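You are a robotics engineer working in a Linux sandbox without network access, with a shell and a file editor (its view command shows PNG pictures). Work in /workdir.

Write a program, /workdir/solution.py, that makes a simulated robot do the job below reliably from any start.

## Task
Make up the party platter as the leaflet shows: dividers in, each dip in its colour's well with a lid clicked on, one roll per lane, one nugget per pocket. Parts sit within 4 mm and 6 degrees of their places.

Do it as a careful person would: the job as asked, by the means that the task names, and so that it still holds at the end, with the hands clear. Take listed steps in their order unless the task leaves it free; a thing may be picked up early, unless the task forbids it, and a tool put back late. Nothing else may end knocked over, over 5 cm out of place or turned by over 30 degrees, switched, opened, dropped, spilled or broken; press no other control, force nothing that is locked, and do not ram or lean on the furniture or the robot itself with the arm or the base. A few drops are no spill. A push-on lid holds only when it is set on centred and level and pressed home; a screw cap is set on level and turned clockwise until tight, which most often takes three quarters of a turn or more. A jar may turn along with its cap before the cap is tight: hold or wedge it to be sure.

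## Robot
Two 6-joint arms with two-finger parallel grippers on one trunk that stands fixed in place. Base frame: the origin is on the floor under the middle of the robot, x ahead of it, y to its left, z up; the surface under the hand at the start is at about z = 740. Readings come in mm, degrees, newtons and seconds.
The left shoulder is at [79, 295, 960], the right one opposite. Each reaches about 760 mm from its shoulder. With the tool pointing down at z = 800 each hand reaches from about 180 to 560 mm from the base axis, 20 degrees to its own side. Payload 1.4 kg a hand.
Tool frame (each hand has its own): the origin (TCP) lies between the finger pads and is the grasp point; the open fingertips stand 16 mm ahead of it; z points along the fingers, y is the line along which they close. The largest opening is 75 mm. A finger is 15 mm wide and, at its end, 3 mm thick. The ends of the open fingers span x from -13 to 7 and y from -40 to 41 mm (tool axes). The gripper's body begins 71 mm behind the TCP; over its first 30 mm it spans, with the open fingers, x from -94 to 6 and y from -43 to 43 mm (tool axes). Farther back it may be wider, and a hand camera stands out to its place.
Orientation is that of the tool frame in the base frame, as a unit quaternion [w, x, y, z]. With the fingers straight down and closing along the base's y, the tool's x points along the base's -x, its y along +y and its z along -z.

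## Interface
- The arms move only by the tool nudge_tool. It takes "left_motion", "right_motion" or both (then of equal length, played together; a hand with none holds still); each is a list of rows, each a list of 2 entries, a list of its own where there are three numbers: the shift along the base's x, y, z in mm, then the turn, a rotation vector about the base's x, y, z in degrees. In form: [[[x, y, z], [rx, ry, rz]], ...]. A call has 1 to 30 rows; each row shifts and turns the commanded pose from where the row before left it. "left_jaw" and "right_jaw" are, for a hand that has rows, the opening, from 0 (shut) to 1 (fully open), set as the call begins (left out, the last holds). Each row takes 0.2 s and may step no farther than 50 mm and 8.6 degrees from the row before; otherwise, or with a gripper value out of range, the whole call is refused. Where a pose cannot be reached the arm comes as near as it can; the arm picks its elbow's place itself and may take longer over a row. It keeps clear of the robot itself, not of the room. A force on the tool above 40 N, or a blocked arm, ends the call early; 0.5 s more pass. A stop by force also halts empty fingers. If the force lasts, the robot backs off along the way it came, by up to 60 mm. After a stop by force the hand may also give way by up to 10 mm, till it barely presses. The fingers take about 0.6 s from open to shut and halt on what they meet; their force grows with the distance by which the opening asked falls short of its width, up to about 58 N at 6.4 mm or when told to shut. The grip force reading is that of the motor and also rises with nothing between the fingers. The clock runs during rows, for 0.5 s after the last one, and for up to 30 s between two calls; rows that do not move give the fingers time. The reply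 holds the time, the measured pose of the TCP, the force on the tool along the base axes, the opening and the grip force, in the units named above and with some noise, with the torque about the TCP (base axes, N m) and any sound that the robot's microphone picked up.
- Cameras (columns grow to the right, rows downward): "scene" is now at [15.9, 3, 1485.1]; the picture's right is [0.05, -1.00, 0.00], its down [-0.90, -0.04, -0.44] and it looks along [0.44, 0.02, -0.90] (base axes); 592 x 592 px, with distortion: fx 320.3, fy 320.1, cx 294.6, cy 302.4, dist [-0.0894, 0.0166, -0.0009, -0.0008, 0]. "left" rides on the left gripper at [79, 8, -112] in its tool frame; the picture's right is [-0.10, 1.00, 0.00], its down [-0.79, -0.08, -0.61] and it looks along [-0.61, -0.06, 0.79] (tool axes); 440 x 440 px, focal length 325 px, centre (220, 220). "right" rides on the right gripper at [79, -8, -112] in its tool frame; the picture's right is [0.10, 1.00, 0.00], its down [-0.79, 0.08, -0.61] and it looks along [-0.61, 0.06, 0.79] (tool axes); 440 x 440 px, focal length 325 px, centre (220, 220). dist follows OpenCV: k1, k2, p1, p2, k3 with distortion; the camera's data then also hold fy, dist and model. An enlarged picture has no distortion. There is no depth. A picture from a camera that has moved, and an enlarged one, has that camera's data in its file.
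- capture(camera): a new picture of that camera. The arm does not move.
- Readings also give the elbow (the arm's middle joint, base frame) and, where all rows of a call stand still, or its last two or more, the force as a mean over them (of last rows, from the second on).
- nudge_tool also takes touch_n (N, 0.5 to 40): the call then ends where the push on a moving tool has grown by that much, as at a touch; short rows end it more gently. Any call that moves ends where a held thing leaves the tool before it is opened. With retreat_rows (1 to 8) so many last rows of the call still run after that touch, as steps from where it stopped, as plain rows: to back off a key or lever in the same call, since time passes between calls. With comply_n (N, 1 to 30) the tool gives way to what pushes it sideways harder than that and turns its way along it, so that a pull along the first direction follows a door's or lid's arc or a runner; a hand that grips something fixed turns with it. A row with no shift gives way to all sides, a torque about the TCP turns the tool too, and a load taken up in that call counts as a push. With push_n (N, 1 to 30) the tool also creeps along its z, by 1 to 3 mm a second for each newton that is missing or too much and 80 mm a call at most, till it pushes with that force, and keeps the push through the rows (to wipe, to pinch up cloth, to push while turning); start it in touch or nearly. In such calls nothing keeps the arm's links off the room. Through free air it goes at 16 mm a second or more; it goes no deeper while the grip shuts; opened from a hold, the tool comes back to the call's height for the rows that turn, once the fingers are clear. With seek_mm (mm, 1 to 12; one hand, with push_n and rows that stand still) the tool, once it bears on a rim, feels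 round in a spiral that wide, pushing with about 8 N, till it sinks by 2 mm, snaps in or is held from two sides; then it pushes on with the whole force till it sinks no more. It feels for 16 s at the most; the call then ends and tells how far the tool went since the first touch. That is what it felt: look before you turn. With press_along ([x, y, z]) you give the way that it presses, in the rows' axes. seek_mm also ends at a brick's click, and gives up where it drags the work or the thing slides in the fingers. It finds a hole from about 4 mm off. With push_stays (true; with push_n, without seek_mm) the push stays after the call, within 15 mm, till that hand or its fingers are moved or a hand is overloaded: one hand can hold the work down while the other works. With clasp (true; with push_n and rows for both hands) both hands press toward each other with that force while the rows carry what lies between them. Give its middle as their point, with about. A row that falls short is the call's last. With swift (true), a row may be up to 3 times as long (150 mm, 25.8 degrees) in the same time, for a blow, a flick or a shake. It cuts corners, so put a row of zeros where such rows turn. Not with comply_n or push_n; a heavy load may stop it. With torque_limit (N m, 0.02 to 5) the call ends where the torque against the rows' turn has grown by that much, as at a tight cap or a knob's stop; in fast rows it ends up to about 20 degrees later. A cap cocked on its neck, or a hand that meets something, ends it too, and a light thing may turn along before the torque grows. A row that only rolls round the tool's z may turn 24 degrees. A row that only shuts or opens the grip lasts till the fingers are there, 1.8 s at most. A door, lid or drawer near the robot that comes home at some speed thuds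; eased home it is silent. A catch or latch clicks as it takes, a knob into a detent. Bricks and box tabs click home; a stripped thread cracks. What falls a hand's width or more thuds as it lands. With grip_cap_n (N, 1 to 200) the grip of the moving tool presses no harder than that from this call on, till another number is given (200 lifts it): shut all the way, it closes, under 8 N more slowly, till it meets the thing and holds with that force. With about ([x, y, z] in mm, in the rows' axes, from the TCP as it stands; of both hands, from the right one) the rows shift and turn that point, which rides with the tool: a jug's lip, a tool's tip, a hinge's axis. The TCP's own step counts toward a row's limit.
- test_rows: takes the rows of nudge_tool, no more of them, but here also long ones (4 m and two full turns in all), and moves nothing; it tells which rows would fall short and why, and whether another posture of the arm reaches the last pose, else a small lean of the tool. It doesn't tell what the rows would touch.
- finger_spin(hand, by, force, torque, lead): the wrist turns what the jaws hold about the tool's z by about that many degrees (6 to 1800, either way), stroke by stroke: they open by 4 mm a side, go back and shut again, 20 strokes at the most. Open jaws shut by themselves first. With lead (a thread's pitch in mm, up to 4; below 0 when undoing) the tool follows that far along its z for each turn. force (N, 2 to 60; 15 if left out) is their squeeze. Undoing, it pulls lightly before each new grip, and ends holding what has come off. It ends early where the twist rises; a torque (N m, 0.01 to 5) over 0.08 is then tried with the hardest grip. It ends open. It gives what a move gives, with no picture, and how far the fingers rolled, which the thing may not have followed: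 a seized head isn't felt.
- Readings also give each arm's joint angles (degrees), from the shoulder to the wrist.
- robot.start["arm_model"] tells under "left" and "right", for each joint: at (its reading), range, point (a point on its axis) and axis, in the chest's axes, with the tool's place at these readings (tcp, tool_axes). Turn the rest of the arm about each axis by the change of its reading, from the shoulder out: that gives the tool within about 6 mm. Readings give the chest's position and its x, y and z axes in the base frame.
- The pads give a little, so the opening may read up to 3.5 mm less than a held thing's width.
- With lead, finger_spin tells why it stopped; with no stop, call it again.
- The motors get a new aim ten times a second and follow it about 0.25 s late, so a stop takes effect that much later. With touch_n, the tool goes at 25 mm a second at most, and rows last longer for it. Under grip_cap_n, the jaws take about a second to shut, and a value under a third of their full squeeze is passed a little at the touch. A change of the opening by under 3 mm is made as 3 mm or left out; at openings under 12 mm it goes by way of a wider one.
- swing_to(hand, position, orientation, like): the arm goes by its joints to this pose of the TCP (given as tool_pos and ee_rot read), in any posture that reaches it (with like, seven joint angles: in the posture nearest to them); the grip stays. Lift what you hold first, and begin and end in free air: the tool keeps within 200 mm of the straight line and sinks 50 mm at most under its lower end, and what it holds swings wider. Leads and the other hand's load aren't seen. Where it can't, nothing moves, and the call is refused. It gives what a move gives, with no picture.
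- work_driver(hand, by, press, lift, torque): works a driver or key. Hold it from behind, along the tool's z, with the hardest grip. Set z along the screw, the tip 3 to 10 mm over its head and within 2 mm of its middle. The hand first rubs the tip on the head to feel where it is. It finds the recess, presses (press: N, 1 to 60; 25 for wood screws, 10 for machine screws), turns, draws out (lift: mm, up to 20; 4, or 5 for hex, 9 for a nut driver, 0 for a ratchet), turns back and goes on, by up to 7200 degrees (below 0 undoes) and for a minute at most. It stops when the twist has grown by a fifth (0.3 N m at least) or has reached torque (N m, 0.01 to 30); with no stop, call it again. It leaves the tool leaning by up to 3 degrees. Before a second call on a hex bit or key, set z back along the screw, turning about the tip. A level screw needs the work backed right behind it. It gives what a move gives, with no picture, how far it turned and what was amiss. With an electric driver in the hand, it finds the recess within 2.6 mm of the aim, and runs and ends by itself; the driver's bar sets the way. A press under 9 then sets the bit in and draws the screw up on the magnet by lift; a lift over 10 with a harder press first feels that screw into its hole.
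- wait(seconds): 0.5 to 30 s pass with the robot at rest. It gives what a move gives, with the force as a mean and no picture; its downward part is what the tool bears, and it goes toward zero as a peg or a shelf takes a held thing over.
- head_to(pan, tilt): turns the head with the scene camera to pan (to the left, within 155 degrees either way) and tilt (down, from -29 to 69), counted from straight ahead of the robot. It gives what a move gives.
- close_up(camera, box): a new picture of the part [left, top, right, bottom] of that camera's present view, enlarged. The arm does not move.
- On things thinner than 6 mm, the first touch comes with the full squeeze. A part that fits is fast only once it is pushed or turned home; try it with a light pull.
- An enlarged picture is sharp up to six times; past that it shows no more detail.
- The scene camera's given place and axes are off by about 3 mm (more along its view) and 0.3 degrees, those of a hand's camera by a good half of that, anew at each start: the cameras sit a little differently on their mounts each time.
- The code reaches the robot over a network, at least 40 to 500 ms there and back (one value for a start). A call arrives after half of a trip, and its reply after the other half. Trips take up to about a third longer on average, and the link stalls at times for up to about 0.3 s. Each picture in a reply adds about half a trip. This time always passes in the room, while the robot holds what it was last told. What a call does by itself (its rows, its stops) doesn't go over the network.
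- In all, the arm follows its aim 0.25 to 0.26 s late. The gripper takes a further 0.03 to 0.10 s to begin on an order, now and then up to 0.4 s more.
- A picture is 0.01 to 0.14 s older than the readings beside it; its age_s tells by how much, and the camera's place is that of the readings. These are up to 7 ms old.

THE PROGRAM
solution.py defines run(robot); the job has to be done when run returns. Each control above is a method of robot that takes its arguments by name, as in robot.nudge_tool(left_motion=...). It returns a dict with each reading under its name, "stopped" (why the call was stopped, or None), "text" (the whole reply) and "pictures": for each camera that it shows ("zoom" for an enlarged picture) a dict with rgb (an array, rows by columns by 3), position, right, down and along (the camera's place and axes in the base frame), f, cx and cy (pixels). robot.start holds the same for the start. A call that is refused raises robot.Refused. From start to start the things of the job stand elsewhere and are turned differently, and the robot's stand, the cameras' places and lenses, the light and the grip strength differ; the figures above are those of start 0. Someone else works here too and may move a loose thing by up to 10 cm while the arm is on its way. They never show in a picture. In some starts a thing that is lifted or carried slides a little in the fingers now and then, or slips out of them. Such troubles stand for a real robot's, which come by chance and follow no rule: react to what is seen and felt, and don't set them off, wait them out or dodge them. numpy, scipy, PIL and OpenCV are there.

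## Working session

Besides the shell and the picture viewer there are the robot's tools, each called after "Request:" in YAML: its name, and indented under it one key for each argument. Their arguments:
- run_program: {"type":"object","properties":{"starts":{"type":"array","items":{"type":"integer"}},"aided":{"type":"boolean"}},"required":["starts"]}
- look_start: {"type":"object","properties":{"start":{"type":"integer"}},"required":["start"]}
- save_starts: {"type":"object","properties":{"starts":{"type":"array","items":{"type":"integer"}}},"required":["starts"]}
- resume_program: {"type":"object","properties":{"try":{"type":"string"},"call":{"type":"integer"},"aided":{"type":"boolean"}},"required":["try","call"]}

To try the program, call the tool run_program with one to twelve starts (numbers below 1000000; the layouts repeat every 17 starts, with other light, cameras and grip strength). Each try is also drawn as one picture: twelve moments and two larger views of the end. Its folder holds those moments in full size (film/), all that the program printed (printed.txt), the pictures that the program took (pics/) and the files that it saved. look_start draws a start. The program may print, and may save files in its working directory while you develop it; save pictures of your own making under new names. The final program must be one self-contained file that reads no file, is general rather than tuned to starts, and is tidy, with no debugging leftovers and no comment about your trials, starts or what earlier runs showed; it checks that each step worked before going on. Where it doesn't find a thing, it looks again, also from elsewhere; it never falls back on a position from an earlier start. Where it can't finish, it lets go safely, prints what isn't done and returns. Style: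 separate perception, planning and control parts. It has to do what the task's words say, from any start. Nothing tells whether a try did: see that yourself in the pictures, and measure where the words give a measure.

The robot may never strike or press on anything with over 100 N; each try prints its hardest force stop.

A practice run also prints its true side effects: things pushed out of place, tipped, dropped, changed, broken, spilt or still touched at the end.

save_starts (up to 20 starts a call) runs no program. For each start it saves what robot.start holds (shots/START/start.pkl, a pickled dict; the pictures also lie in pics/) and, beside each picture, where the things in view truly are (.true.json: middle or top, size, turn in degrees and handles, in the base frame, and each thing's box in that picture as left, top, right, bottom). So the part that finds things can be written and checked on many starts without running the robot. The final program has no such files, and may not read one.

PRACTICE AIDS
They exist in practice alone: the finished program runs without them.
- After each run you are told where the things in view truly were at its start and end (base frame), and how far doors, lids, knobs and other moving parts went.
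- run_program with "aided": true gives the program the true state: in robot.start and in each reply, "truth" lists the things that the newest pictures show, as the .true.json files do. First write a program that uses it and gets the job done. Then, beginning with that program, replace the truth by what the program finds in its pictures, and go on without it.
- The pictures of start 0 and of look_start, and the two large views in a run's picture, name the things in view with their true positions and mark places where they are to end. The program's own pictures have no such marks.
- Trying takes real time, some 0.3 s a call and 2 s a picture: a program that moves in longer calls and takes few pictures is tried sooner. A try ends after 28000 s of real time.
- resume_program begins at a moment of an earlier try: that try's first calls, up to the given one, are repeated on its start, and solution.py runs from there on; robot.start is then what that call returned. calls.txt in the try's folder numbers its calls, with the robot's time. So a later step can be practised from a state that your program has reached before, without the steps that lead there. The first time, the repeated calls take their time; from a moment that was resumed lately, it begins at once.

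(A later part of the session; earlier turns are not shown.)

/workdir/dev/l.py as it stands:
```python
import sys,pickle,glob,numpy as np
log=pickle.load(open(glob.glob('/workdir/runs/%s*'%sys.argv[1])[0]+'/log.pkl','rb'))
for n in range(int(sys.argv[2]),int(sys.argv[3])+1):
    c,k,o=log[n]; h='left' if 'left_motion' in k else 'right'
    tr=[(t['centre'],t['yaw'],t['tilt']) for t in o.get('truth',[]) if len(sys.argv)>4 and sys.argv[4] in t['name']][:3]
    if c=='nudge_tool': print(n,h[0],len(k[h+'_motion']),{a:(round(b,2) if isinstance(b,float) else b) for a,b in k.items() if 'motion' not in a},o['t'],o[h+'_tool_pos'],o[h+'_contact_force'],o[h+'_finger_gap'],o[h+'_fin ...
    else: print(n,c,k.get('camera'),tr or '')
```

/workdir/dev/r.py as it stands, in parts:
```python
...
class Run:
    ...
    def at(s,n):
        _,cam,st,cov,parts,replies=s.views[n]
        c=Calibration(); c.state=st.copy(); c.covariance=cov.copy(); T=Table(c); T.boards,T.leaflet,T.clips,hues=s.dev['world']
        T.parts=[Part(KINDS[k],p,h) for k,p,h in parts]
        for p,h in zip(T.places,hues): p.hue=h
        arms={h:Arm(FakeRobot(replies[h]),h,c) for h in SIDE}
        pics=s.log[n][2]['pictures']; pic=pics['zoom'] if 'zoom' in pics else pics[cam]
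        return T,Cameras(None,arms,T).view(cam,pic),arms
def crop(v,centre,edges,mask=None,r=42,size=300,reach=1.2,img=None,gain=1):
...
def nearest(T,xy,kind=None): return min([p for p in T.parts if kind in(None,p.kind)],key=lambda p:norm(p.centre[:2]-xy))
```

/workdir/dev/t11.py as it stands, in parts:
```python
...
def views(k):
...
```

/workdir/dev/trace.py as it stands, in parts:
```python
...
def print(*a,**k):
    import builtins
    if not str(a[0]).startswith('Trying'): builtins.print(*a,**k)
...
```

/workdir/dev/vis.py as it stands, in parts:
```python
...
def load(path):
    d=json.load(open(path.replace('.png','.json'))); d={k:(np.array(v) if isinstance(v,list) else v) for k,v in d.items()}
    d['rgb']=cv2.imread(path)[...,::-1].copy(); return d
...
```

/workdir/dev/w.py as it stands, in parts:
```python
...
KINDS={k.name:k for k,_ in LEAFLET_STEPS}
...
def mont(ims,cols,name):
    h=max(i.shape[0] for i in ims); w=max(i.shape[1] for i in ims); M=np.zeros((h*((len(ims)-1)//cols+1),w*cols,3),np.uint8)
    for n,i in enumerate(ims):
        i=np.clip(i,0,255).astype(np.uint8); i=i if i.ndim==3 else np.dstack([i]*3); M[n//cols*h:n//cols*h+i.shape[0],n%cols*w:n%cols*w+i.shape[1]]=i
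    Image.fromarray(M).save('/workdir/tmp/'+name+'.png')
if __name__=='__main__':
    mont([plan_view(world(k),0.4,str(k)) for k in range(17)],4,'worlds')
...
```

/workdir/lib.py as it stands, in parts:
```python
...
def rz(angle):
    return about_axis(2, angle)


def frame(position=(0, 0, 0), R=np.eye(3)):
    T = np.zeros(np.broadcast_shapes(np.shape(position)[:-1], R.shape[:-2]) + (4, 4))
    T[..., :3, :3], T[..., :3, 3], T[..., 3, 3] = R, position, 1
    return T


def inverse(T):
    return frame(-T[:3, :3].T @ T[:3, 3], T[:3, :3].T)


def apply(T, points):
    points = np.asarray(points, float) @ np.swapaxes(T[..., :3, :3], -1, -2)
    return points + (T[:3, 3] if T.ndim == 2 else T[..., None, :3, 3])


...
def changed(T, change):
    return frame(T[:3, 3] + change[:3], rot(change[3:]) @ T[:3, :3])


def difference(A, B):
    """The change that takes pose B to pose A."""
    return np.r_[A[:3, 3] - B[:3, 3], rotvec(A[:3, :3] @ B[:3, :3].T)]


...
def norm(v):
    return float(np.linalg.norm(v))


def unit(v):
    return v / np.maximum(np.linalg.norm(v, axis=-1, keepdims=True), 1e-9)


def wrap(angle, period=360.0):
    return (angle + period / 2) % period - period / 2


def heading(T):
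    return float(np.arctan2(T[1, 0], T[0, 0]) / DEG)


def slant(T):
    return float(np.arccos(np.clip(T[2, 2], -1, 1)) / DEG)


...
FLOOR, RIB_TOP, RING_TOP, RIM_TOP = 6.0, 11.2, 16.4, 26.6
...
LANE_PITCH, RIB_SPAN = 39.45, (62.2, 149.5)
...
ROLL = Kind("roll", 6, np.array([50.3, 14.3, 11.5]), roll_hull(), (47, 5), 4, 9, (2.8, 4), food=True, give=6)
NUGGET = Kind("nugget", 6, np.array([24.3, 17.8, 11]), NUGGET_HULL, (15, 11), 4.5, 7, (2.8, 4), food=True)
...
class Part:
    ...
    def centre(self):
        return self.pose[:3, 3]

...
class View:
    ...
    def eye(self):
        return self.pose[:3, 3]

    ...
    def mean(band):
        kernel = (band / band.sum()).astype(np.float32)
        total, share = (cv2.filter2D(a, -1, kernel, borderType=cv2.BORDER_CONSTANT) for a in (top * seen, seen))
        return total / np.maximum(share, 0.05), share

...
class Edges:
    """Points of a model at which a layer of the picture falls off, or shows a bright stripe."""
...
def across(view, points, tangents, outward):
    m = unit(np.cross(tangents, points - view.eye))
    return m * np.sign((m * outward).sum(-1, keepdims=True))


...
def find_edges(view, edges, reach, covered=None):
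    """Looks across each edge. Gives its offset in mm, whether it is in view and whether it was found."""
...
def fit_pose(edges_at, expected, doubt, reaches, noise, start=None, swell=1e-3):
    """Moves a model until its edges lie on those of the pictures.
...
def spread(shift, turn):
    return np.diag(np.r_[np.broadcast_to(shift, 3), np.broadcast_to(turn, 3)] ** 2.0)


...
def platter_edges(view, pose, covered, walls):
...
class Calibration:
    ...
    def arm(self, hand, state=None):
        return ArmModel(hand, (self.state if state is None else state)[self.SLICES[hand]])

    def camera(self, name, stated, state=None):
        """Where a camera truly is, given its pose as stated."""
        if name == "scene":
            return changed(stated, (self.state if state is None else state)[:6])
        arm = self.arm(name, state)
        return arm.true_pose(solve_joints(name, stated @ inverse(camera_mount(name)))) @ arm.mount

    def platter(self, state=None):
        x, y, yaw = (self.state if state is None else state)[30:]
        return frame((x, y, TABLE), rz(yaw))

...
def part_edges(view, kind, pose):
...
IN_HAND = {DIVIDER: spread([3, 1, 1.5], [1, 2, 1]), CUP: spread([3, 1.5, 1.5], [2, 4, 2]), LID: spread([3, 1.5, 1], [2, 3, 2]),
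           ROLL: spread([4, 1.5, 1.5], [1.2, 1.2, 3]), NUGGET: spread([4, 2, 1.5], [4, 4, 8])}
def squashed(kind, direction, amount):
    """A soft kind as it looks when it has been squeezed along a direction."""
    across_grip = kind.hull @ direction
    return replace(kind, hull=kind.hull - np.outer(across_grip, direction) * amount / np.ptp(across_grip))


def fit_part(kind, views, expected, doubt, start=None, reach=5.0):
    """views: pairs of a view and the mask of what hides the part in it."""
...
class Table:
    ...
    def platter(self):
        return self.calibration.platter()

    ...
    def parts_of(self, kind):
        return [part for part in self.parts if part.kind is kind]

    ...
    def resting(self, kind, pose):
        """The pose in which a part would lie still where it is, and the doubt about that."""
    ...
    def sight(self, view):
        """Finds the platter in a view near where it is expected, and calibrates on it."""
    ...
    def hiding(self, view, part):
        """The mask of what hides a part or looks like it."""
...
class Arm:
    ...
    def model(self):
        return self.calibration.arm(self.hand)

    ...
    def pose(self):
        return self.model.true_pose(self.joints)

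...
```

```bash
cd /workdir && grep -A4 "MOVE l roll" runs/023_start7/out.txt | grep "shut\|held\|MOVE" | cut -c1-140 | paste - - - | awk '{$1=$2=$3="";print}' | sed 's/(.roll.*ERR//' ; cat > dev/h1.py <<'E'
from r import *
R=Run(sys.argv[1]); kind=KINDS[sys.argv[2]]; ims=[]; im2=[]
for n in map(int,sys.argv[3:]):
    T,v,arms=R.at(n); T.sight(v); p=max(T.parts_of(kind),key=lambda p:p.centre[2]); arm=arms[v.camera]
    A=np.kron(np.eye(2),arm.pose[:3,:3]); m=T.hiding(v,p)
    for out,sq in((ims,28.4-arm.gap-1),(im2,0)):
        sh=squashed(kind,(inverse(arm.pose)@p.pose)[1,:3],sq) if kind is ROLL else kind
        f=fit_part(sh,[(v,m)],p.pose,A@IN_HAND[kind]@A.T,reach=7)
        tr=[t for t in R.log[n][2].get('truth',[]) if kind.name in t['name'] and norm(np.array(t['centre'])-p.centre)<20]
        print(n,arm.gap,'sq %.1f'%sq,f.matched,f.visible,f.pose[:3,3]-(tr[0]['centre'] if tr else p.centre))
        out.append(crop(v,p.centre,part_edges(v,sh,f.pose),m,75 if kind is ROLL else 45,380))
mont(ims+im2,len(ims),'a')
E
python3 dev/h1.py 023_start7 roll 297 325 350 374 425
```

```text
   l roll(349,343)->(563,50) c3.5 y0 t-20 l-6 a4 g28/43/33 shut 23.8 4.9 held #298 [-0.6 -1.0 1.4 0.1 0.6 -0.5]  [-0.4 -0.5 -2.7] yaw 1 tilt 1
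   l roll(464,343)->(523,50) c2.3 y0 t-10 l0 a2 g28/43/33 shut 22.6 7.1 held #324 [ 1.4 -1.1 1.3 -0.1 0.9 0.1]  [ 0.1 -1.7 -1.6] yaw -0 tilt 1
   l roll(408,339)->(483,51) c1.8 y180 t10 l0 a2 g28/43/33 shut 23.8 5.0 held #350 [ 0.3 0.7 -0.2 0.1 -0.3 0.6]  [-0.2 1.4 -1.0] yaw -0 tilt 1
   l roll(484,48)->(482,51) c3.4 y180 t10 l6 a2 g28/37/37 shut 22.6 5.4 held #374 [ 3.2 0.8 0.5 0.1 0.0 -0.3]  [-1.1 1.7 -1.2] yaw 0 tilt 2
   l roll(482,49)->(482,52) c3.7 y180 t10 l6 a2 g28/37/33 shut 24.6 2.6 held #400 [ 3.2 0.7 0.5 0.0 0.0 -0.9]  [-0.3 1.7 -0.1] yaw 1 tilt 3
   l roll(291,338)->(442,52) c1.0 y180 t0 l0 a0 g28/43/33 shut 24.6 3.8 held #425 [-0.6 0.5 -0.5 0.2 -0.1 0.5]  [-1.7 0.4 0.5] yaw -1 tilt 2
   l roll(442,49)->(442,52) c2.1 y180 t10 l0 a2 g28/37/33 shut 23.8 4.6 held #450 [ 2.6 -0.1 -0.7 0.4 -1.5 1.1]  [-1.2 2.2 0.5] yaw -1 tilt 4
   l roll(443,49)->(443,53) c2.8 y180 t0 l0 a15 g28/37/33 shut 23.0 6.0 held #475 [ 3.4 -0.5 -0.8 0.3 -0.9 1.0]  [-0.4 2.6 0.7] yaw -1 tilt 3
   l roll(536,376)->(403,53) c1.0 y180 t0 l0 a0 g28/43/37 shut 23.0 7.2 #512 t1156 MOVE l roll(625,334)->(375,300)* c6.7 y180 t40 l6 a7 g28/43/37
   held #529 [ 2.0 -0.1 0.5 0.1 -1.4 -0.1]  [-4.1 -0.5 -2.9] yaw -0 tilt 2 #539 t1219 MOVE l roll(372,297)->(364,54) c1.4 y180 t0 l0 a0 g28/43/33
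   #972 t2219 MOVE l roll(401,52)->(403,54) c3.5 y180 t0 l0 a0 g28/33/33 shut 25.0 2.9Traceback (most recent call last):
  File "/workdir/dev/h1.py", line 4, in <module>
    T,v,arms=R.at(n); T.sight(v); p=max(T.parts_of(kind),key=lambda p:p.centre[2]); arm=arms[v.camera]
             ~~~~^^^
  File "/workdir/dev/r.py", line 10, in at
    _,cam,st,cov,parts,replies=s.views[n]
                               ~~~~~~~^^^
KeyError: 297
```

View /workdir/tmp/a.png

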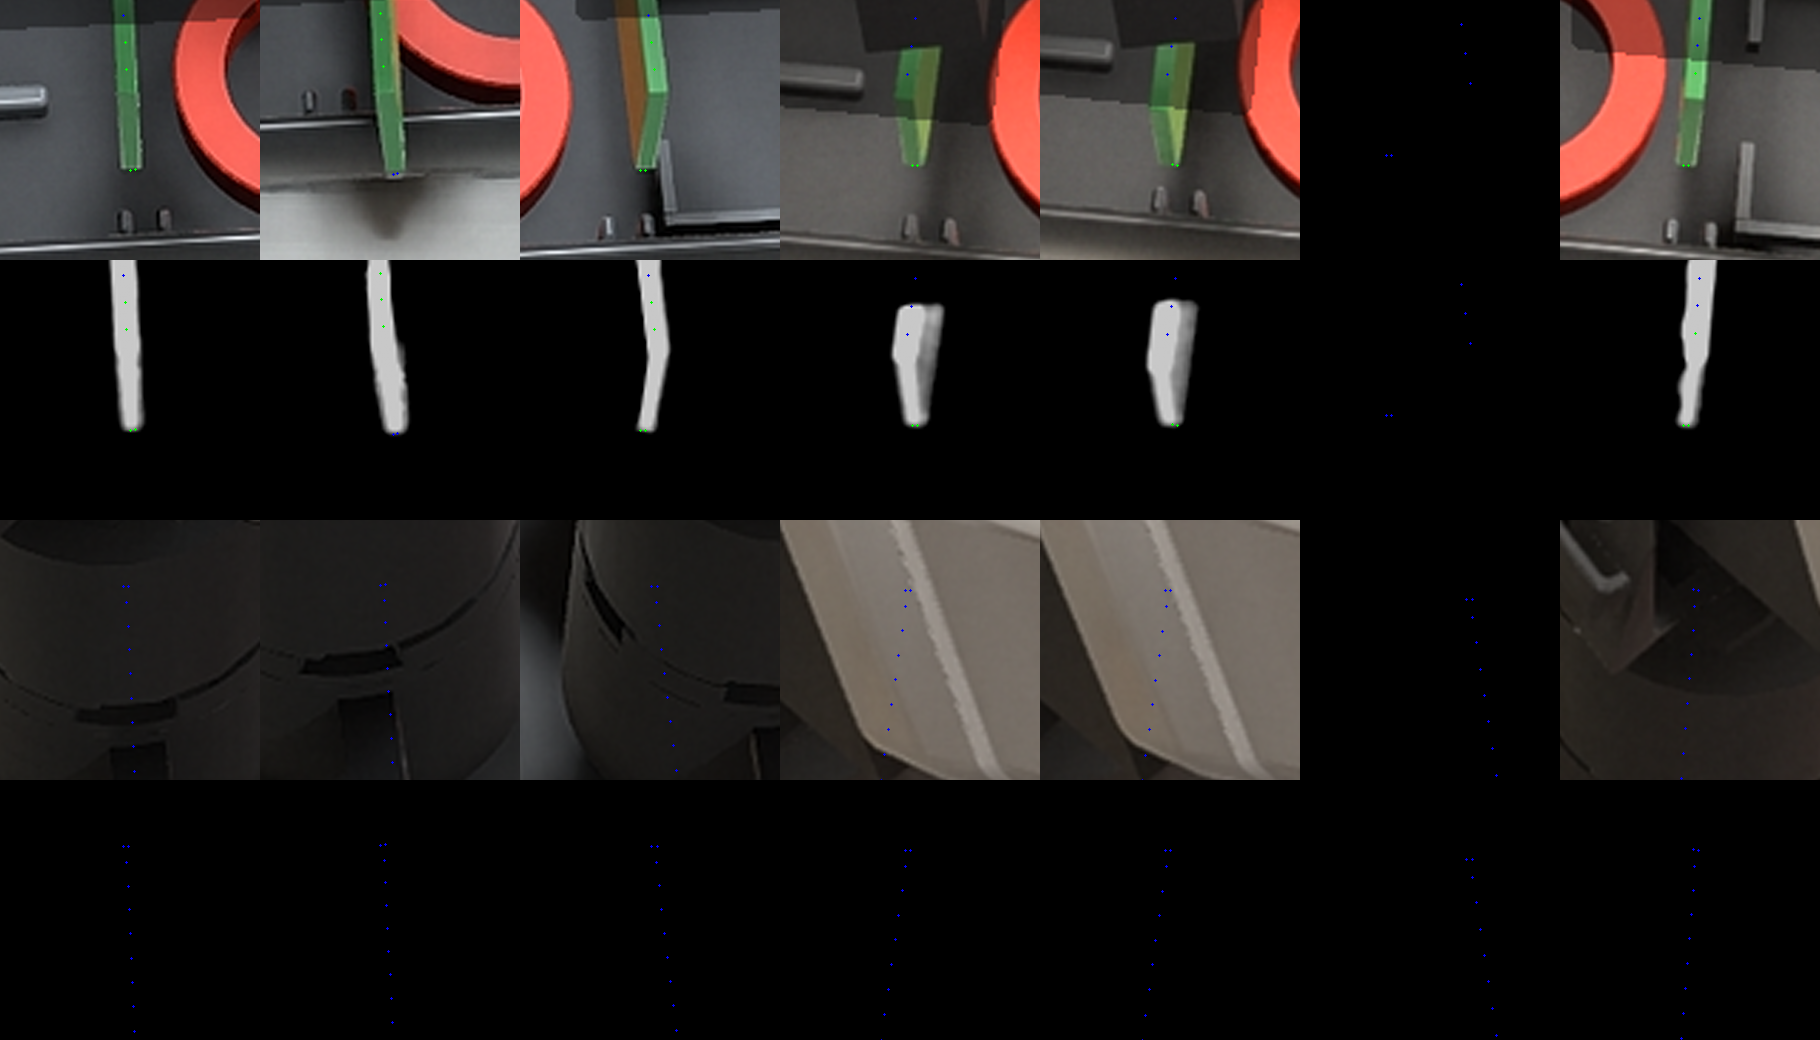

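```bash
cd /workdir && python3 dev/h1.py 023_start7 roll 298 324 350 374 450
```

```text
298 23.8 sq 3.6 72 75 [-0.4 -0.5 -2.7]
298 23.8 sq 0.0 48 69 [-0.7 -1.6 -0.4]
324 22.6 sq 4.8 72 75 [-0.3 -1.7 -1.3]
324 22.6 sq 0.0 16 68 [-1.1 -3.0 -0.8]
350 23.8 sq 3.6 54 58 [-0.2  1.4 -1.1]
350 23.8 sq 0.0 22 56 [ 0.3  2.3 -1.6]
374 23.0 sq 4.4 53 56 [-1.1  1.8 -1.0]
374 23.0 sq 0.0 21 58 [-0.8  3.0 -1.6]
450 23.8 sq 3.6 59 61 [-1.2  2.3  0.7]
450 23.8 sq 0.0 29 59 [-2.1  2.8 -0.1]
```

View /workdir/tmp/a.png

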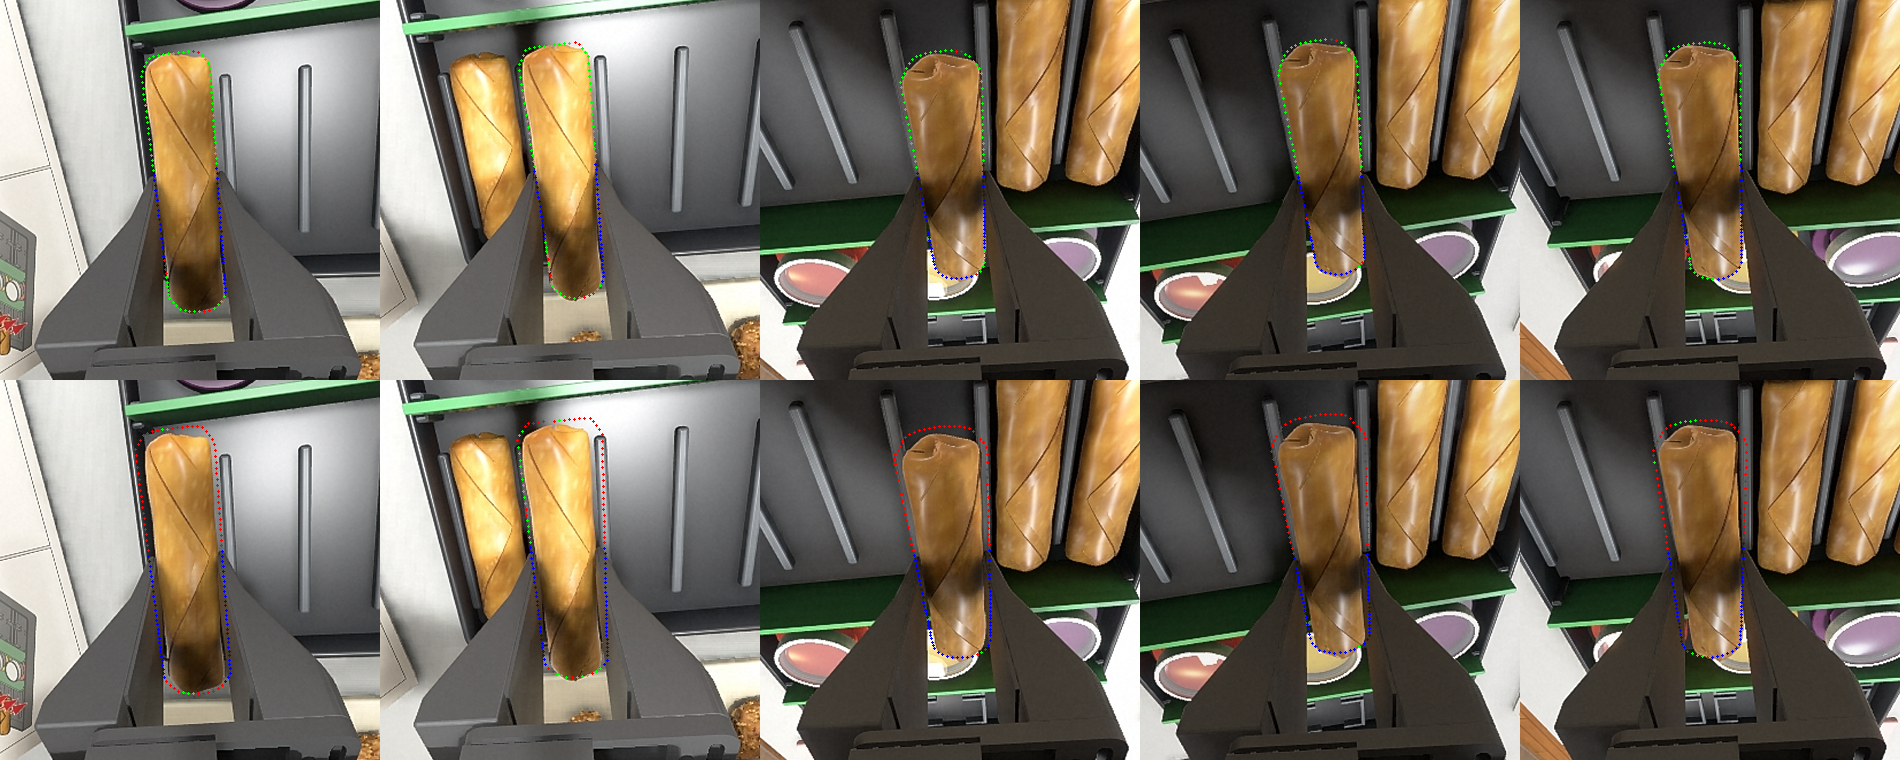

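```bash
cd /workdir && cat > dev/h2.py <<'E'
from r import *
import re,lib
def nums(s): return np.array([float(x) for x in re.findall(r'-?\d+\.\d+',s)])
def cases(name,kindname):
    R=Run(name); out=[]
    for blk in open(R.dir+'/out.txt').read().split('MOVE')[1:]:
        L=blk.split('\n')
        if kindname not in L[0] or '*' in L[0] or 'SETBACK' in blk: continue
        h=[l for l in L if l.startswith('  held')]; p=[l for l in L if l.startswith('  put')]
        if len(h)!=1 or not p: continue
        after=L[L.index(h[0]):]; d=[l for l in after if l.startswith('  down')][0]; up=[l for l in after if l.startswith('  tips')]
        err=nums(p[0].split('[')[1])[:2]-nums(d.split('[')[1])[:2]-(nums(up[0].split('[')[1])[:2] if up else 0)
        n=int(h[0].split()[1][1:]); n=n if R.views[n][1]!='scene' else n-1
        T,v,arms=R.at(n); T.sight(v); part=max(T.parts_of(KINDS[kindname]),key=lambda p:p.centre[2]); arm=arms[v.camera]
        tool=v.pose@inverse(arm.model.mount); taken=inverse(arm.pose)@part.pose; ran=changed(taken,nums(h[0].split('[')[1]))
        true=(arm.pose@ran)[:2,3]+err+(tool-arm.pose)[:2,3]*0
        part.pose=tool@taken
        out.append(dict(n=n,T=T,v=v,arm=arm,part=part,tool=tool,taken=taken,true=true,mask=T.hiding(v,part),desc=L[0]))
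    return out
def err(c,pose):
    e=pose[:2,3]-c['true']; ax=unit(c['tool'][:2,0]); return np.array([e@ax,e@[-ax[1],ax[0]]])
if __name__=='__main__':
    C=[c for n in sys.argv[1:] for c in cases(n,'roll')]
    print('prior',np.array([err(c,c['arm'].pose@c['taken'])[0] for c in C]))
    for give,longer,taller,sw in((1,0,0,.7),(-1,0,0,.7),(-1,0,0,.2),(-1,1,0,.2),(-1,0,1.5,.2),(-1,1.5,1.5,.2),(-1,2,0,.2),(-2,1.5,0,.2)):
        E=[];S=[]
        for c in C:
            sh=squashed(ROLL,c['taken'][1,:3],28.4-c['arm'].gap-give); sh=replace(sh,hull=sh.hull*[1+longer/50,1,1+taller/11.4])
            A=np.kron(np.eye(2),c['tool'][:3,:3])
            f=fit_pose(lambda P:[(c['v'],e,c['mask']) for e in part_edges(c['v'],sh,P)],c['part'].pose,A@IN_HAND[ROLL]@A.T,np.geomspace(7,2,4),.8,None,sw)
            E.append(err(c,f.pose)); S.append(f.share)
        E=np.array(E); print(give,longer,taller,sw,E[:,0],'lat %.1f'%np.sqrt((E[:,1]**2).mean()),'share %.2f'%np.mean(S))
E
python3 dev/h2.py 023_start7
```

```text
prior [-0.1 -0.7  2.5  0.2 -0.3  3.7  0.1 -0.6  2.6  3.3 -0.1]
1 0 0 0.7 [-1.3  1.0  2.8  3.2  2.7  3.2  2.7  2.8  2.6  2.6  1.5] lat 0.8 share 0.97
-1 0 0 0.7 [-1.6  0.4  2.2  2.6  2.1  2.7  2.3  2.4  1.8  1.8  0.7] lat 0.9 share 0.90
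-1 0 0 0.2 [-1.2  0.9  3.0  3.8  3.4  3.0  3.1  3.2  2.7  3.3  2.0] lat 0.8 share 0.92
-1 1 0 0.2 [-1.8 -0.0  2.1  2.9  2.4  2.1  2.2  2.2  1.7  2.5  1.0] lat 0.8 share 0.90
-1 0 1.5 0.2 [-1.2  0.8  2.7  3.5  3.0  2.9  2.8  2.9  2.4  3.1  2.0] lat 0.8 share 0.92
-1 1.5 1.5 0.2 [-2.0 -0.5  1.3  2.1  1.7  1.6  1.4  1.5  1.0  1.7  0.5] lat 0.8 share 0.86
-1 2 0 0.2 [-2.3 -0.9  1.2  2.0  1.5  1.2  1.3  1.2  0.7  1.4  0.2] lat 0.8 share 0.86
-2 1.5 0 0.2 [-1.9 -0.5  1.8  2.5  2.2  1.7  2.0  1.6  1.1  1.6  0.6] lat 1.0 share 0.81
```

```bash
cd /workdir && cat > dev/h3.py <<'E'
from h2 import *
C=[c for n in sys.argv[1:] for c in cases(n,'roll')]
for mask,pitch,sz,sw in((0,1.2,1.5,.7),(1,1.2,1.5,.7),(0,4,1.5,.7),(1,4,1.5,.7),(0,4,1.5,.3),(0,.1,.1,.7)):
    E=[];S=[];D=[]
    for c in C:
        sh=squashed(ROLL,c['taken'][1,:3],28.4-c['arm'].gap-1)
        A=np.kron(np.eye(2),c['tool'][:3,:3]); m=c['mask'] if mask else c['v'].covered
        f=fit_pose(lambda P:[(c['v'],e,m) for e in part_edges(c['v'],sh,P)],c['part'].pose,A@spread([4,1.5,sz],[1.2,pitch,3])@A.T,np.geomspace(7,2,4),.8,None,sw)
        E.append(err(c,f.pose)); S.append(f.share); D.append(A.T@difference(f.pose,c['part'].pose))
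    E=np.array(E); D=np.array(D); print(mask,pitch,sz,sw,E[:,0],'lat %.1f'%np.sqrt((E[:,1]**2).mean()),'share %.2f'%np.mean(S)); print('      z',D[:,2],'pitch',D[:,4])
E
python3 dev/h3.py 023_start7; python3 dev/l.py 023_start7 370 386 roll | cut -c1-100 | head -3; python3 - <<'E'
import pickle,numpy as np
log=pickle.load(open('/workdir/runs/023_start7/log.pkl','rb'))
for n in (362,374,386,388,400,410):
    print(n,[(t['centre'],t['yaw'],t['tilt'],t.get('size')) for t in log[n][2]['truth'] if 'roll' in t['name'] and abs(t['centre'][0]-483)<12 and t['centre'][1]<100])
E
```

```text
0 1.2 1.5 0.7 [-1.3  1.0  2.7  3.1  2.4  3.2  2.7  2.8  2.6  2.7  1.6] lat 0.8 share 0.94
      z [ 1.4  1.2  0.3  0.3  0.5  0.5 -1.0 -0.3 -0.2  0.2  0.5] pitch [ 0.8  0.9  0.1  0.1  0.2  0.4 -1.7 -0.7 -0.2  0.6  0.6]
1 1.2 1.5 0.7 [-1.3  1.0  2.8  3.2  2.7  3.2  2.7  2.8  2.6  2.6  1.5] lat 0.8 share 0.97
      z [ 1.4  1.2 -0.2  0.4  0.4  0.2 -0.9 -0.5 -0.0 -0.3 -0.0] pitch [ 0.8  0.9 -0.3  0.3  0.3 -0.0 -1.5 -0.9  0.0  0.1  0.0]
0 4 1.5 0.7 [-1.4  0.9  2.7  3.2  2.4  3.3  2.3  2.6  2.5  3.1  1.6] lat 0.8 share 0.94
      z [ 0.6  0.3  0.2  0.3  0.4  0.2 -0.1  0.1 -0.1  0.1  0.1] pitch [ 2.6  2.6  0.2  0.1  0.3  0.8 -2.9 -1.4 -0.4  3.4  1.3]
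1 4 1.5 0.7 [-1.4  0.9  2.6  3.3  2.8  3.2  2.1  2.6  2.6  2.7  1.9] lat 0.8 share 0.96
      z [ 0.6  0.3  0.0  0.3  0.2  0.2  0.0  0.1 -0.0 -0.4  0.2] pitch [ 2.6  2.6 -0.7  0.7  0.7 -0.1 -3.6 -1.8  0.6  0.1  2.4]
0 4 1.5 0.3 [-1.5  0.9  2.5  3.2  2.6  3.1  2.2  2.7  2.5  3.2  1.7] lat 0.8 share 0.93
      z [ 0.8  0.3  0.6  0.2  0.3  0.7  0.1  0.1  0.1 -0.1 -0.3] pitch [ 2.4  2.6  0.1  0.1  0.2  0.6 -2.9 -1.4 -0.5  3.3  1.4]
0 0.1 0.1 0.7 [-0.9  1.4  2.9  3.3  2.8  3.7  2.7  2.5  2.5  2.7  1.9] lat 0.8 share 0.92
      z [ 0.0  0.0  0.0  0.0  0.0  0.0 -0.0 -0.0 -0.0  0.0  0.0] pitch [ 0.0  0.0  0.0  0.0  0.0  0.0 -0.0 -0.0 -0.0  0.0  0.0]
370 l 4 {} 863.9 [478.5, 53.2, 773.1] [-1.9, -0.4, 0.3] 32.8 0.1   [([293.0, 340.0, 760.0], -88.0, 0
371 l 9 {'grip_cap_n': 4, 'left_jaw': 0.0} 866.9 [478.6, 53.0, 772.2] [2.0, -1.3, -0.3] 22.6 5.4   [
372 l 13 {} 870.3 [470.2, 55.8, 820.8] [0.3, 0.0, -1.3] 23.0 5.0   [([293.0, 340.0, 760.0], -88.0, 0
362 [([485.0, 49.0, 758.0], -91.0, 0, [101.0, 29.0, 23.0])]
374 [([479.0, 53.0, 811.0], -91.0, 2, [101.0, 29.0, 23.0])]
386 [([484.0, 51.0, 758.0], -91.0, 0, [101.0, 29.0, 23.0])]
388 [([484.0, 51.0, 758.0], -91.0, 0, [101.0, 29.0, 23.0])]
400 [([477.0, 53.0, 810.0], -91.0, 3, [101.0, 29.0, 23.0])]
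410 [([484.0, 51.0, 758.0], -91.0, 0, [101.0, 29.0, 23.0])]
```

```bash
cd /workdir && cat > dev/h4.py <<'E'
from h2 import *
R=Run('023_start7'); ims=[]
for n in (362,374,386,388,400):
    T,v,arms=R.at(n); arm=arms['left']; p0=v.pose; T.sight(v); p=nearest(T,np.array([483,50]),ROLL)
    tr=[t for t in R.log[n][2]['truth'] if 'roll' in t['name'] and abs(t['centre'][0]-483)<12 and t['centre'][1]<100][0]
    P=frame(tr['centre'],rz(tr['yaw']))
    sh=ROLL if n not in(374,400) else squashed(ROLL,[0,1,0],28.4-arm.gap-1)
    print(n,'cam',v.eye,'sight shift',difference(v.pose,p0),'known',p.centre,'true',tr['centre'],'platter',T.platter[:2,3],[t['centre'] for t in R.log[n][2]['truth'] if 'party' in t['name']],'tool',arm.pose[:3,3],R.log[n][2]['pictures']['left'].get('age_s'), 'read',arm.reply['left_tool_pos'],R.log[n][2]['left_tool_pos'])
    es=part_edges(v,sh,P)+[e for _,e,_ in platter_edges(v,T.platter,None,True)]
    ims.append(crop(v,p.centre,es,v.covered,85 if n not in(374,400) else 75,600))
mont(ims[:3],3,'a')
E
python3 dev/h4.py
```

```text
Traceback (most recent call last):
  File "/workdir/dev/h4.py", line 8, in <module>
    print(n,'cam',v.eye,'sight shift',difference(v.pose,p0),'known',p.centre,'true',tr['centre'],'platter',T.platter[:2,3],[t['centre'] for t in R.log[n][2]['truth'] if 'party' in t['name']],'tool',arm.pose[:3,3],R.log[n][2]['pictures']['left'].get('age_s'), 'read',arm.reply['left_tool_pos'],R.log[n][2]['left_tool_pos'])
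                                                                                                                                                                                                                                                                                                     ~~~~~~~~~~~^^^^^^^^^^^^^^^^^
KeyError: 'left_tool_pos'
```

View /workdir/tmp/a.png

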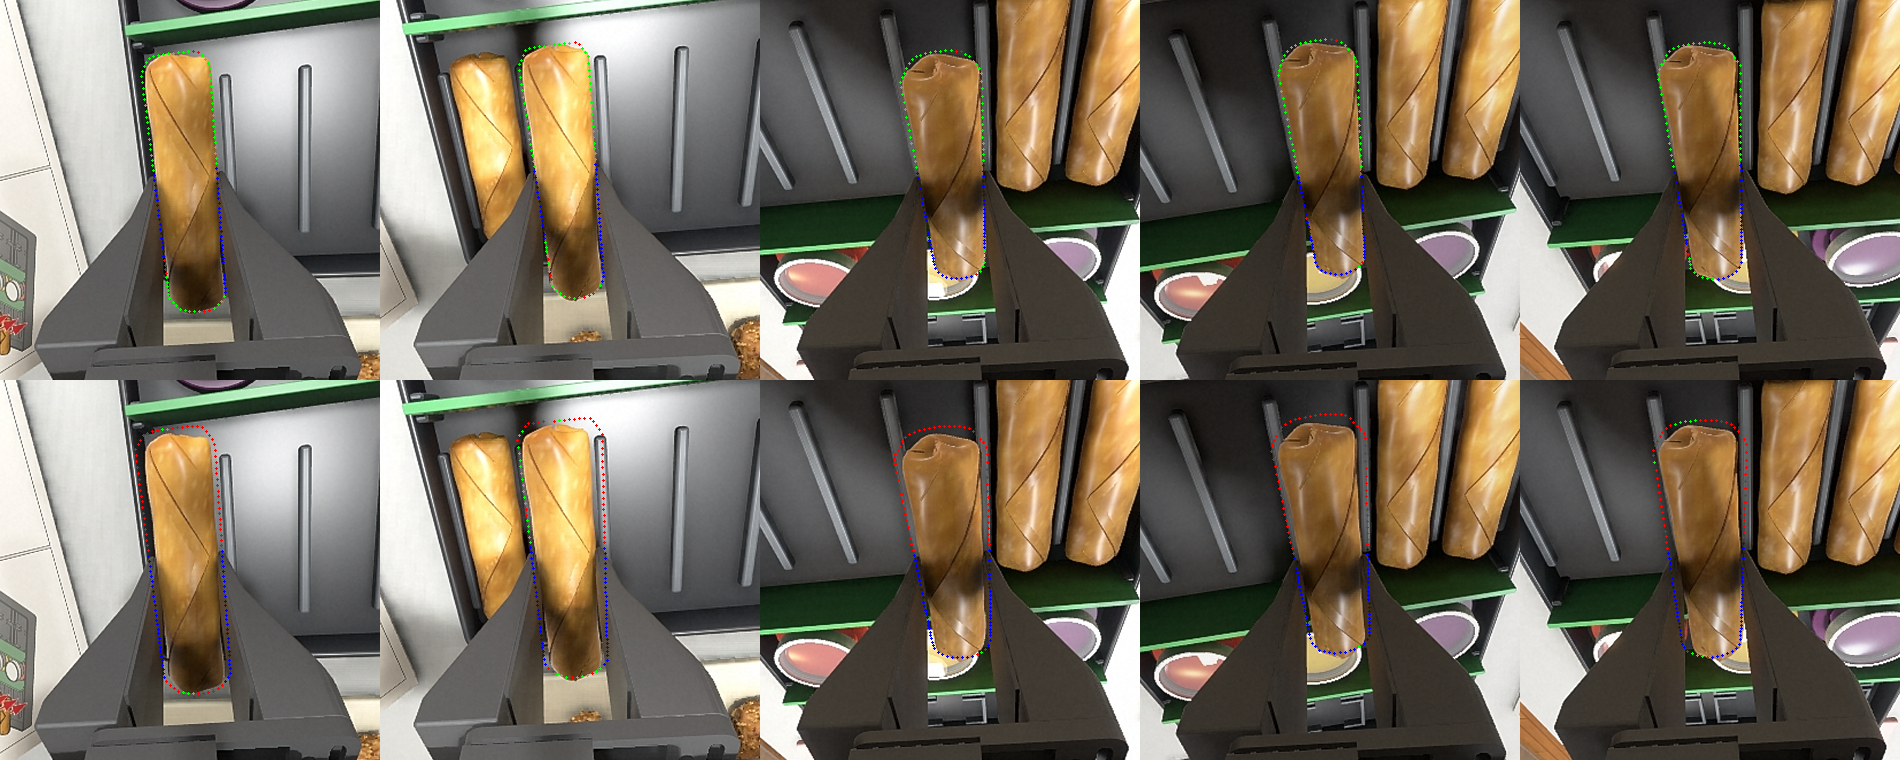

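```bash
cd /workdir && sed -i "s/,R.log\[n\]\[2\]\['left_tool_pos'\])/)/" dev/h4.py && python3 dev/h4.py
```

```text
362 cam [ 475.5  145.3  929.1] sight shift [ 0.2 -0.1 -0.5 -0.1  0.1 -0.1] known [ 484.1   48.2  757.3] true [485.0, 49.0, 758.0] platter [461.2 -53.7] [[462.0, -52.0, 755.0]] tool [ 478.3   51.0  829.1] 0.019 read [476.0, 54.1, 830.4]
374 cam [ 473.3  150.5  922.7] sight shift [-0.2 -0.3 -0.7 -0.1  0.1 -0.2] known [ 477.0   51.7  810.9] true [479.0, 53.0, 811.0] platter [461.2 -53.6] [[462.0, -52.0, 755.0]] tool [ 475.6   54.7  824.4] 0.046 read [473.4, 57.7, 825.8]
386 cam [ 474.7  149.1  922.2] sight shift [ 0.1 -0.1 -0.5 -0.1  0.0 -0.1] known [ 482.5   52.4  757.2] true [484.0, 51.0, 758.0] platter [461.1 -53.5] [[462.0, -52.0, 755.0]] tool [ 475.9   53.2  823.8] 0.03 read [473.7, 56.2, 825.3]
388 cam [ 470.9  143.2  933.5] sight shift [ 0.2  0.1 -0.1 -0.1  0.1  0.0] known [ 482.7   49.1  757.3] true [484.0, 51.0, 758.0] platter [461.1 -53.6] [[462.0, -52.0, 755.0]] tool [ 475.2   51.2  831.5] 0.02 read [473.0, 54.3, 832.6]
400 cam [ 471.5  149.2  922.4] sight shift [-0.3 -0.3 -0.4 -0.1  0.0 -0.2] known [ 475.9   51.8  810.8] true [477.0, 53.0, 810.0] platter [461.2 -53.5] [[462.0, -52.0, 755.0]] tool [ 474.5   53.9  823.8] 0.023 read [472.3, 56.9, 825.2]
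```

View /workdir/tmp/a.png

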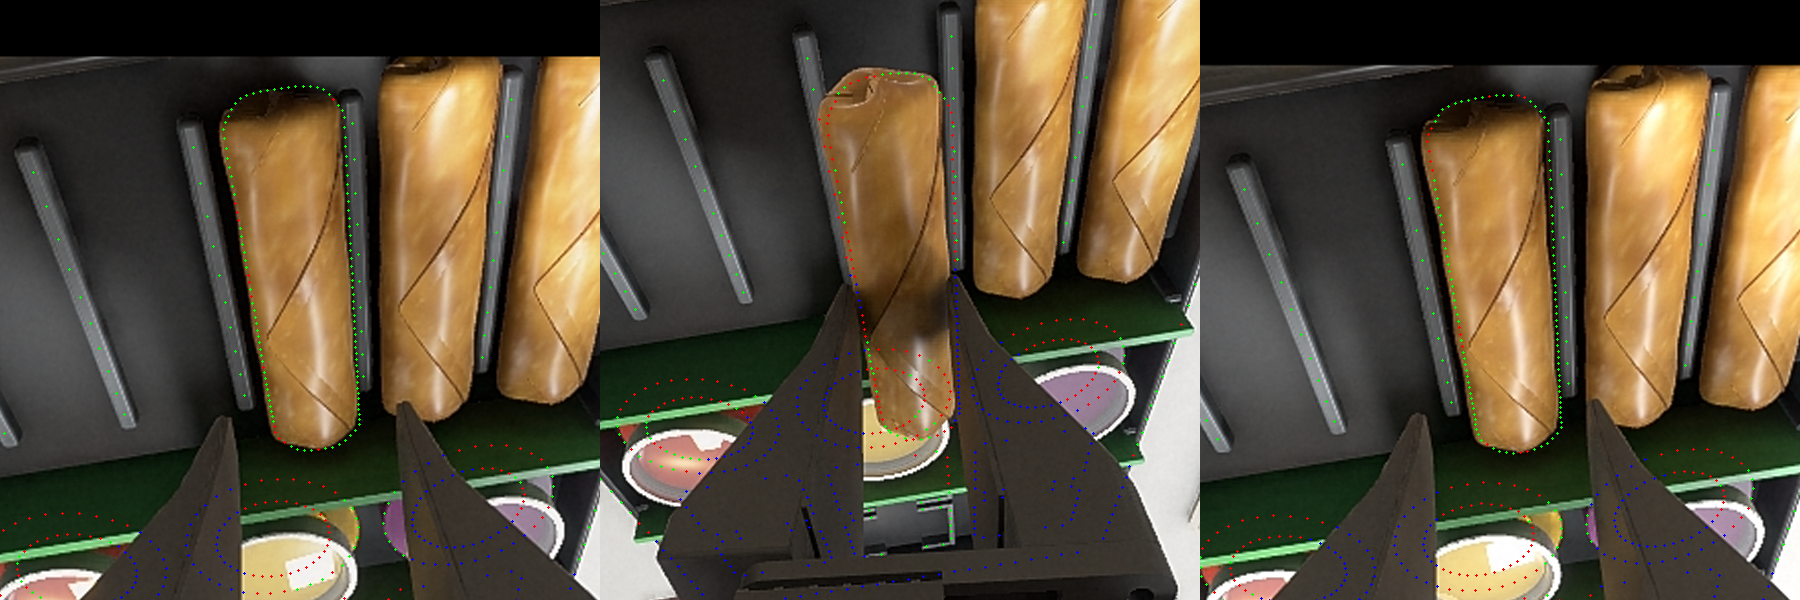

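```bash
cd /workdir && cat > dev/h5.py <<'E'
from h2 import *
R=Run('023_start7'); ims=[]
for n in (789,791,816,841,865,919):
    T,v,arms=R.at(n); T.sight(v); p=nearest(T,np.array([538,-131] if n<900 else [460,-130]),NUGGET); m=[(v,T.hiding(v,p))]
    tr=min([t for t in R.log[n][2]['truth'] if 'nugget' in t['name']],key=lambda t:norm(np.array(t['centre'])-p.centre))
    res=[]
    for turn in (0,180):
        f=fit_part(NUGGET,m,*T.resting(NUGGET,frame(p.centre,rz(tr['yaw']+turn))),reach=6); f=fit_part(NUGGET,m,*T.resting(NUGGET,f.pose),f.pose,3)
        res.append((f.matched,f.visible,round(wrap(heading(f.pose)-tr['yaw'],180),1),round(slant(f.pose),1))); ims.append(crop(v,p.centre,part_edges(v,NUGGET,f.pose),m[0][1],36,300))
    print(n,tr['yaw'],res,'view elev',np.degrees(np.arcsin(unit(v.eye-p.centre)[2])).round(),unit(v.eye-p.centre))
mont(ims[::2]+ims[1::2],6,'a')
# rib ends
for name,ns in(('023_start7',range(1,30)),('017_start8',range(1,30))):
  R=Run(name); O={}
  for n in ns:
    if n not in R.views: continue
    T,v,arms=R.at(n)
    if not T.sight(v): continue
    for y,s in zip(RIB_SPAN,(-1,1)):
        P=apply(T.platter,[(k*LANE_PITCH,y,RIB_TOP) for k in range(-2,3)]); out=np.tile(T.platter[:3,1]*s,(5,1))
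        o,vis,f=find_edges(v,Edges(P,across(v,P,T.platter[:3,0],out),redness_of_light,3),2.5,v.covered)
        if f.any(): O.setdefault((v.camera[0],s),[]).append((round(float(np.median(o[f])),1),int(f.sum()),int((v.eye-P[2])@out[0])))
  for k in O: print(k,O[k])
E
python3 dev/h5.py
```

```text
789 0.0 [(55, 64, -5.2, 2.2), (39, 65, 11.7, 0.7)] view elev 43.0 [-0.7 -0.0  0.7]
791 0.0 [(51, 67, 2.7, 1.5), (43, 68, 5.4, 0.8)] view elev 56.0 [-0.6  0.0  0.8]
816 -2.0 [(61, 66, -3.5, 0.7), (42, 67, -3.1, 0.9)] view elev 57.0 [-0.5 -0.0  0.8]
841 -3.0 [(53, 66, -4.1, 0.9), (36, 67, 7.8, 0.7)] view elev 56.0 [-0.6  0.0  0.8]
865 1.0 [(60, 67, -3.5, 0.5), (41, 69, -1.1, 0.8)] view elev 61.0 [-0.5 -0.0  0.9]
919 -2.0 [(53, 64, -4.6, 1.4), (44, 65, 11.4, 0.8)] view elev 45.0 [-0.7  0.0  0.7]
('s', -1) [(-0.4, 5, 22), (-0.4, 5, 22), (-0.3, 5, 22), (-0.3, 5, 22)]
('s', 1) [(-0.7, 5, -110), (-0.7, 5, -109), (-0.6, 5, -109), (-0.6, 5, -109), (-0.7, 5, -109)]
('l', -1) [(-0.3, 5, -66), (0.2, 5, -122), (-0.2, 5, 44), (-0.1, 4, -44)]
('l', 1) [(-0.6, 3, -20), (-0.2, 4, -131), (-0.4, 4, -42)]
('r', -1) [(0.0, 4, 154), (0.1, 3, 219), (0.0, 4, 34), (-0.0, 5, 128)]
('r', 1) [(0.2, 3, -241), (0.5, 5, -307), (-0.2, 5, -121), (0.1, 2, -216)]
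('s', -1) [(-0.3, 5, 90), (-0.3, 5, 90), (-0.3, 5, 90), (-0.3, 5, 90)]
('s', 1) [(-0.5, 5, -177), (-0.5, 5, -177), (-0.5, 5, -177), (-0.5, 5, -177), (-0.6, 5, -177)]
('l', -1) [(-0.2, 4, -43), (0.1, 5, -93), (-0.0, 5, 78), (-0.2, 3, -17)]
('l', 1) [(-0.6, 4, -44), (-0.2, 4, -165), (-0.4, 4, -69)]
('r', -1) [(0.1, 5, 208), (-0.0, 4, 213), (0.1, 5, 61), (-0.1, 5, 154)]
('r', 1) [(0.2, 3, -295), (0.1, 4, -301), (-0.3, 4, -148), (0.2, 3, -241)]
```

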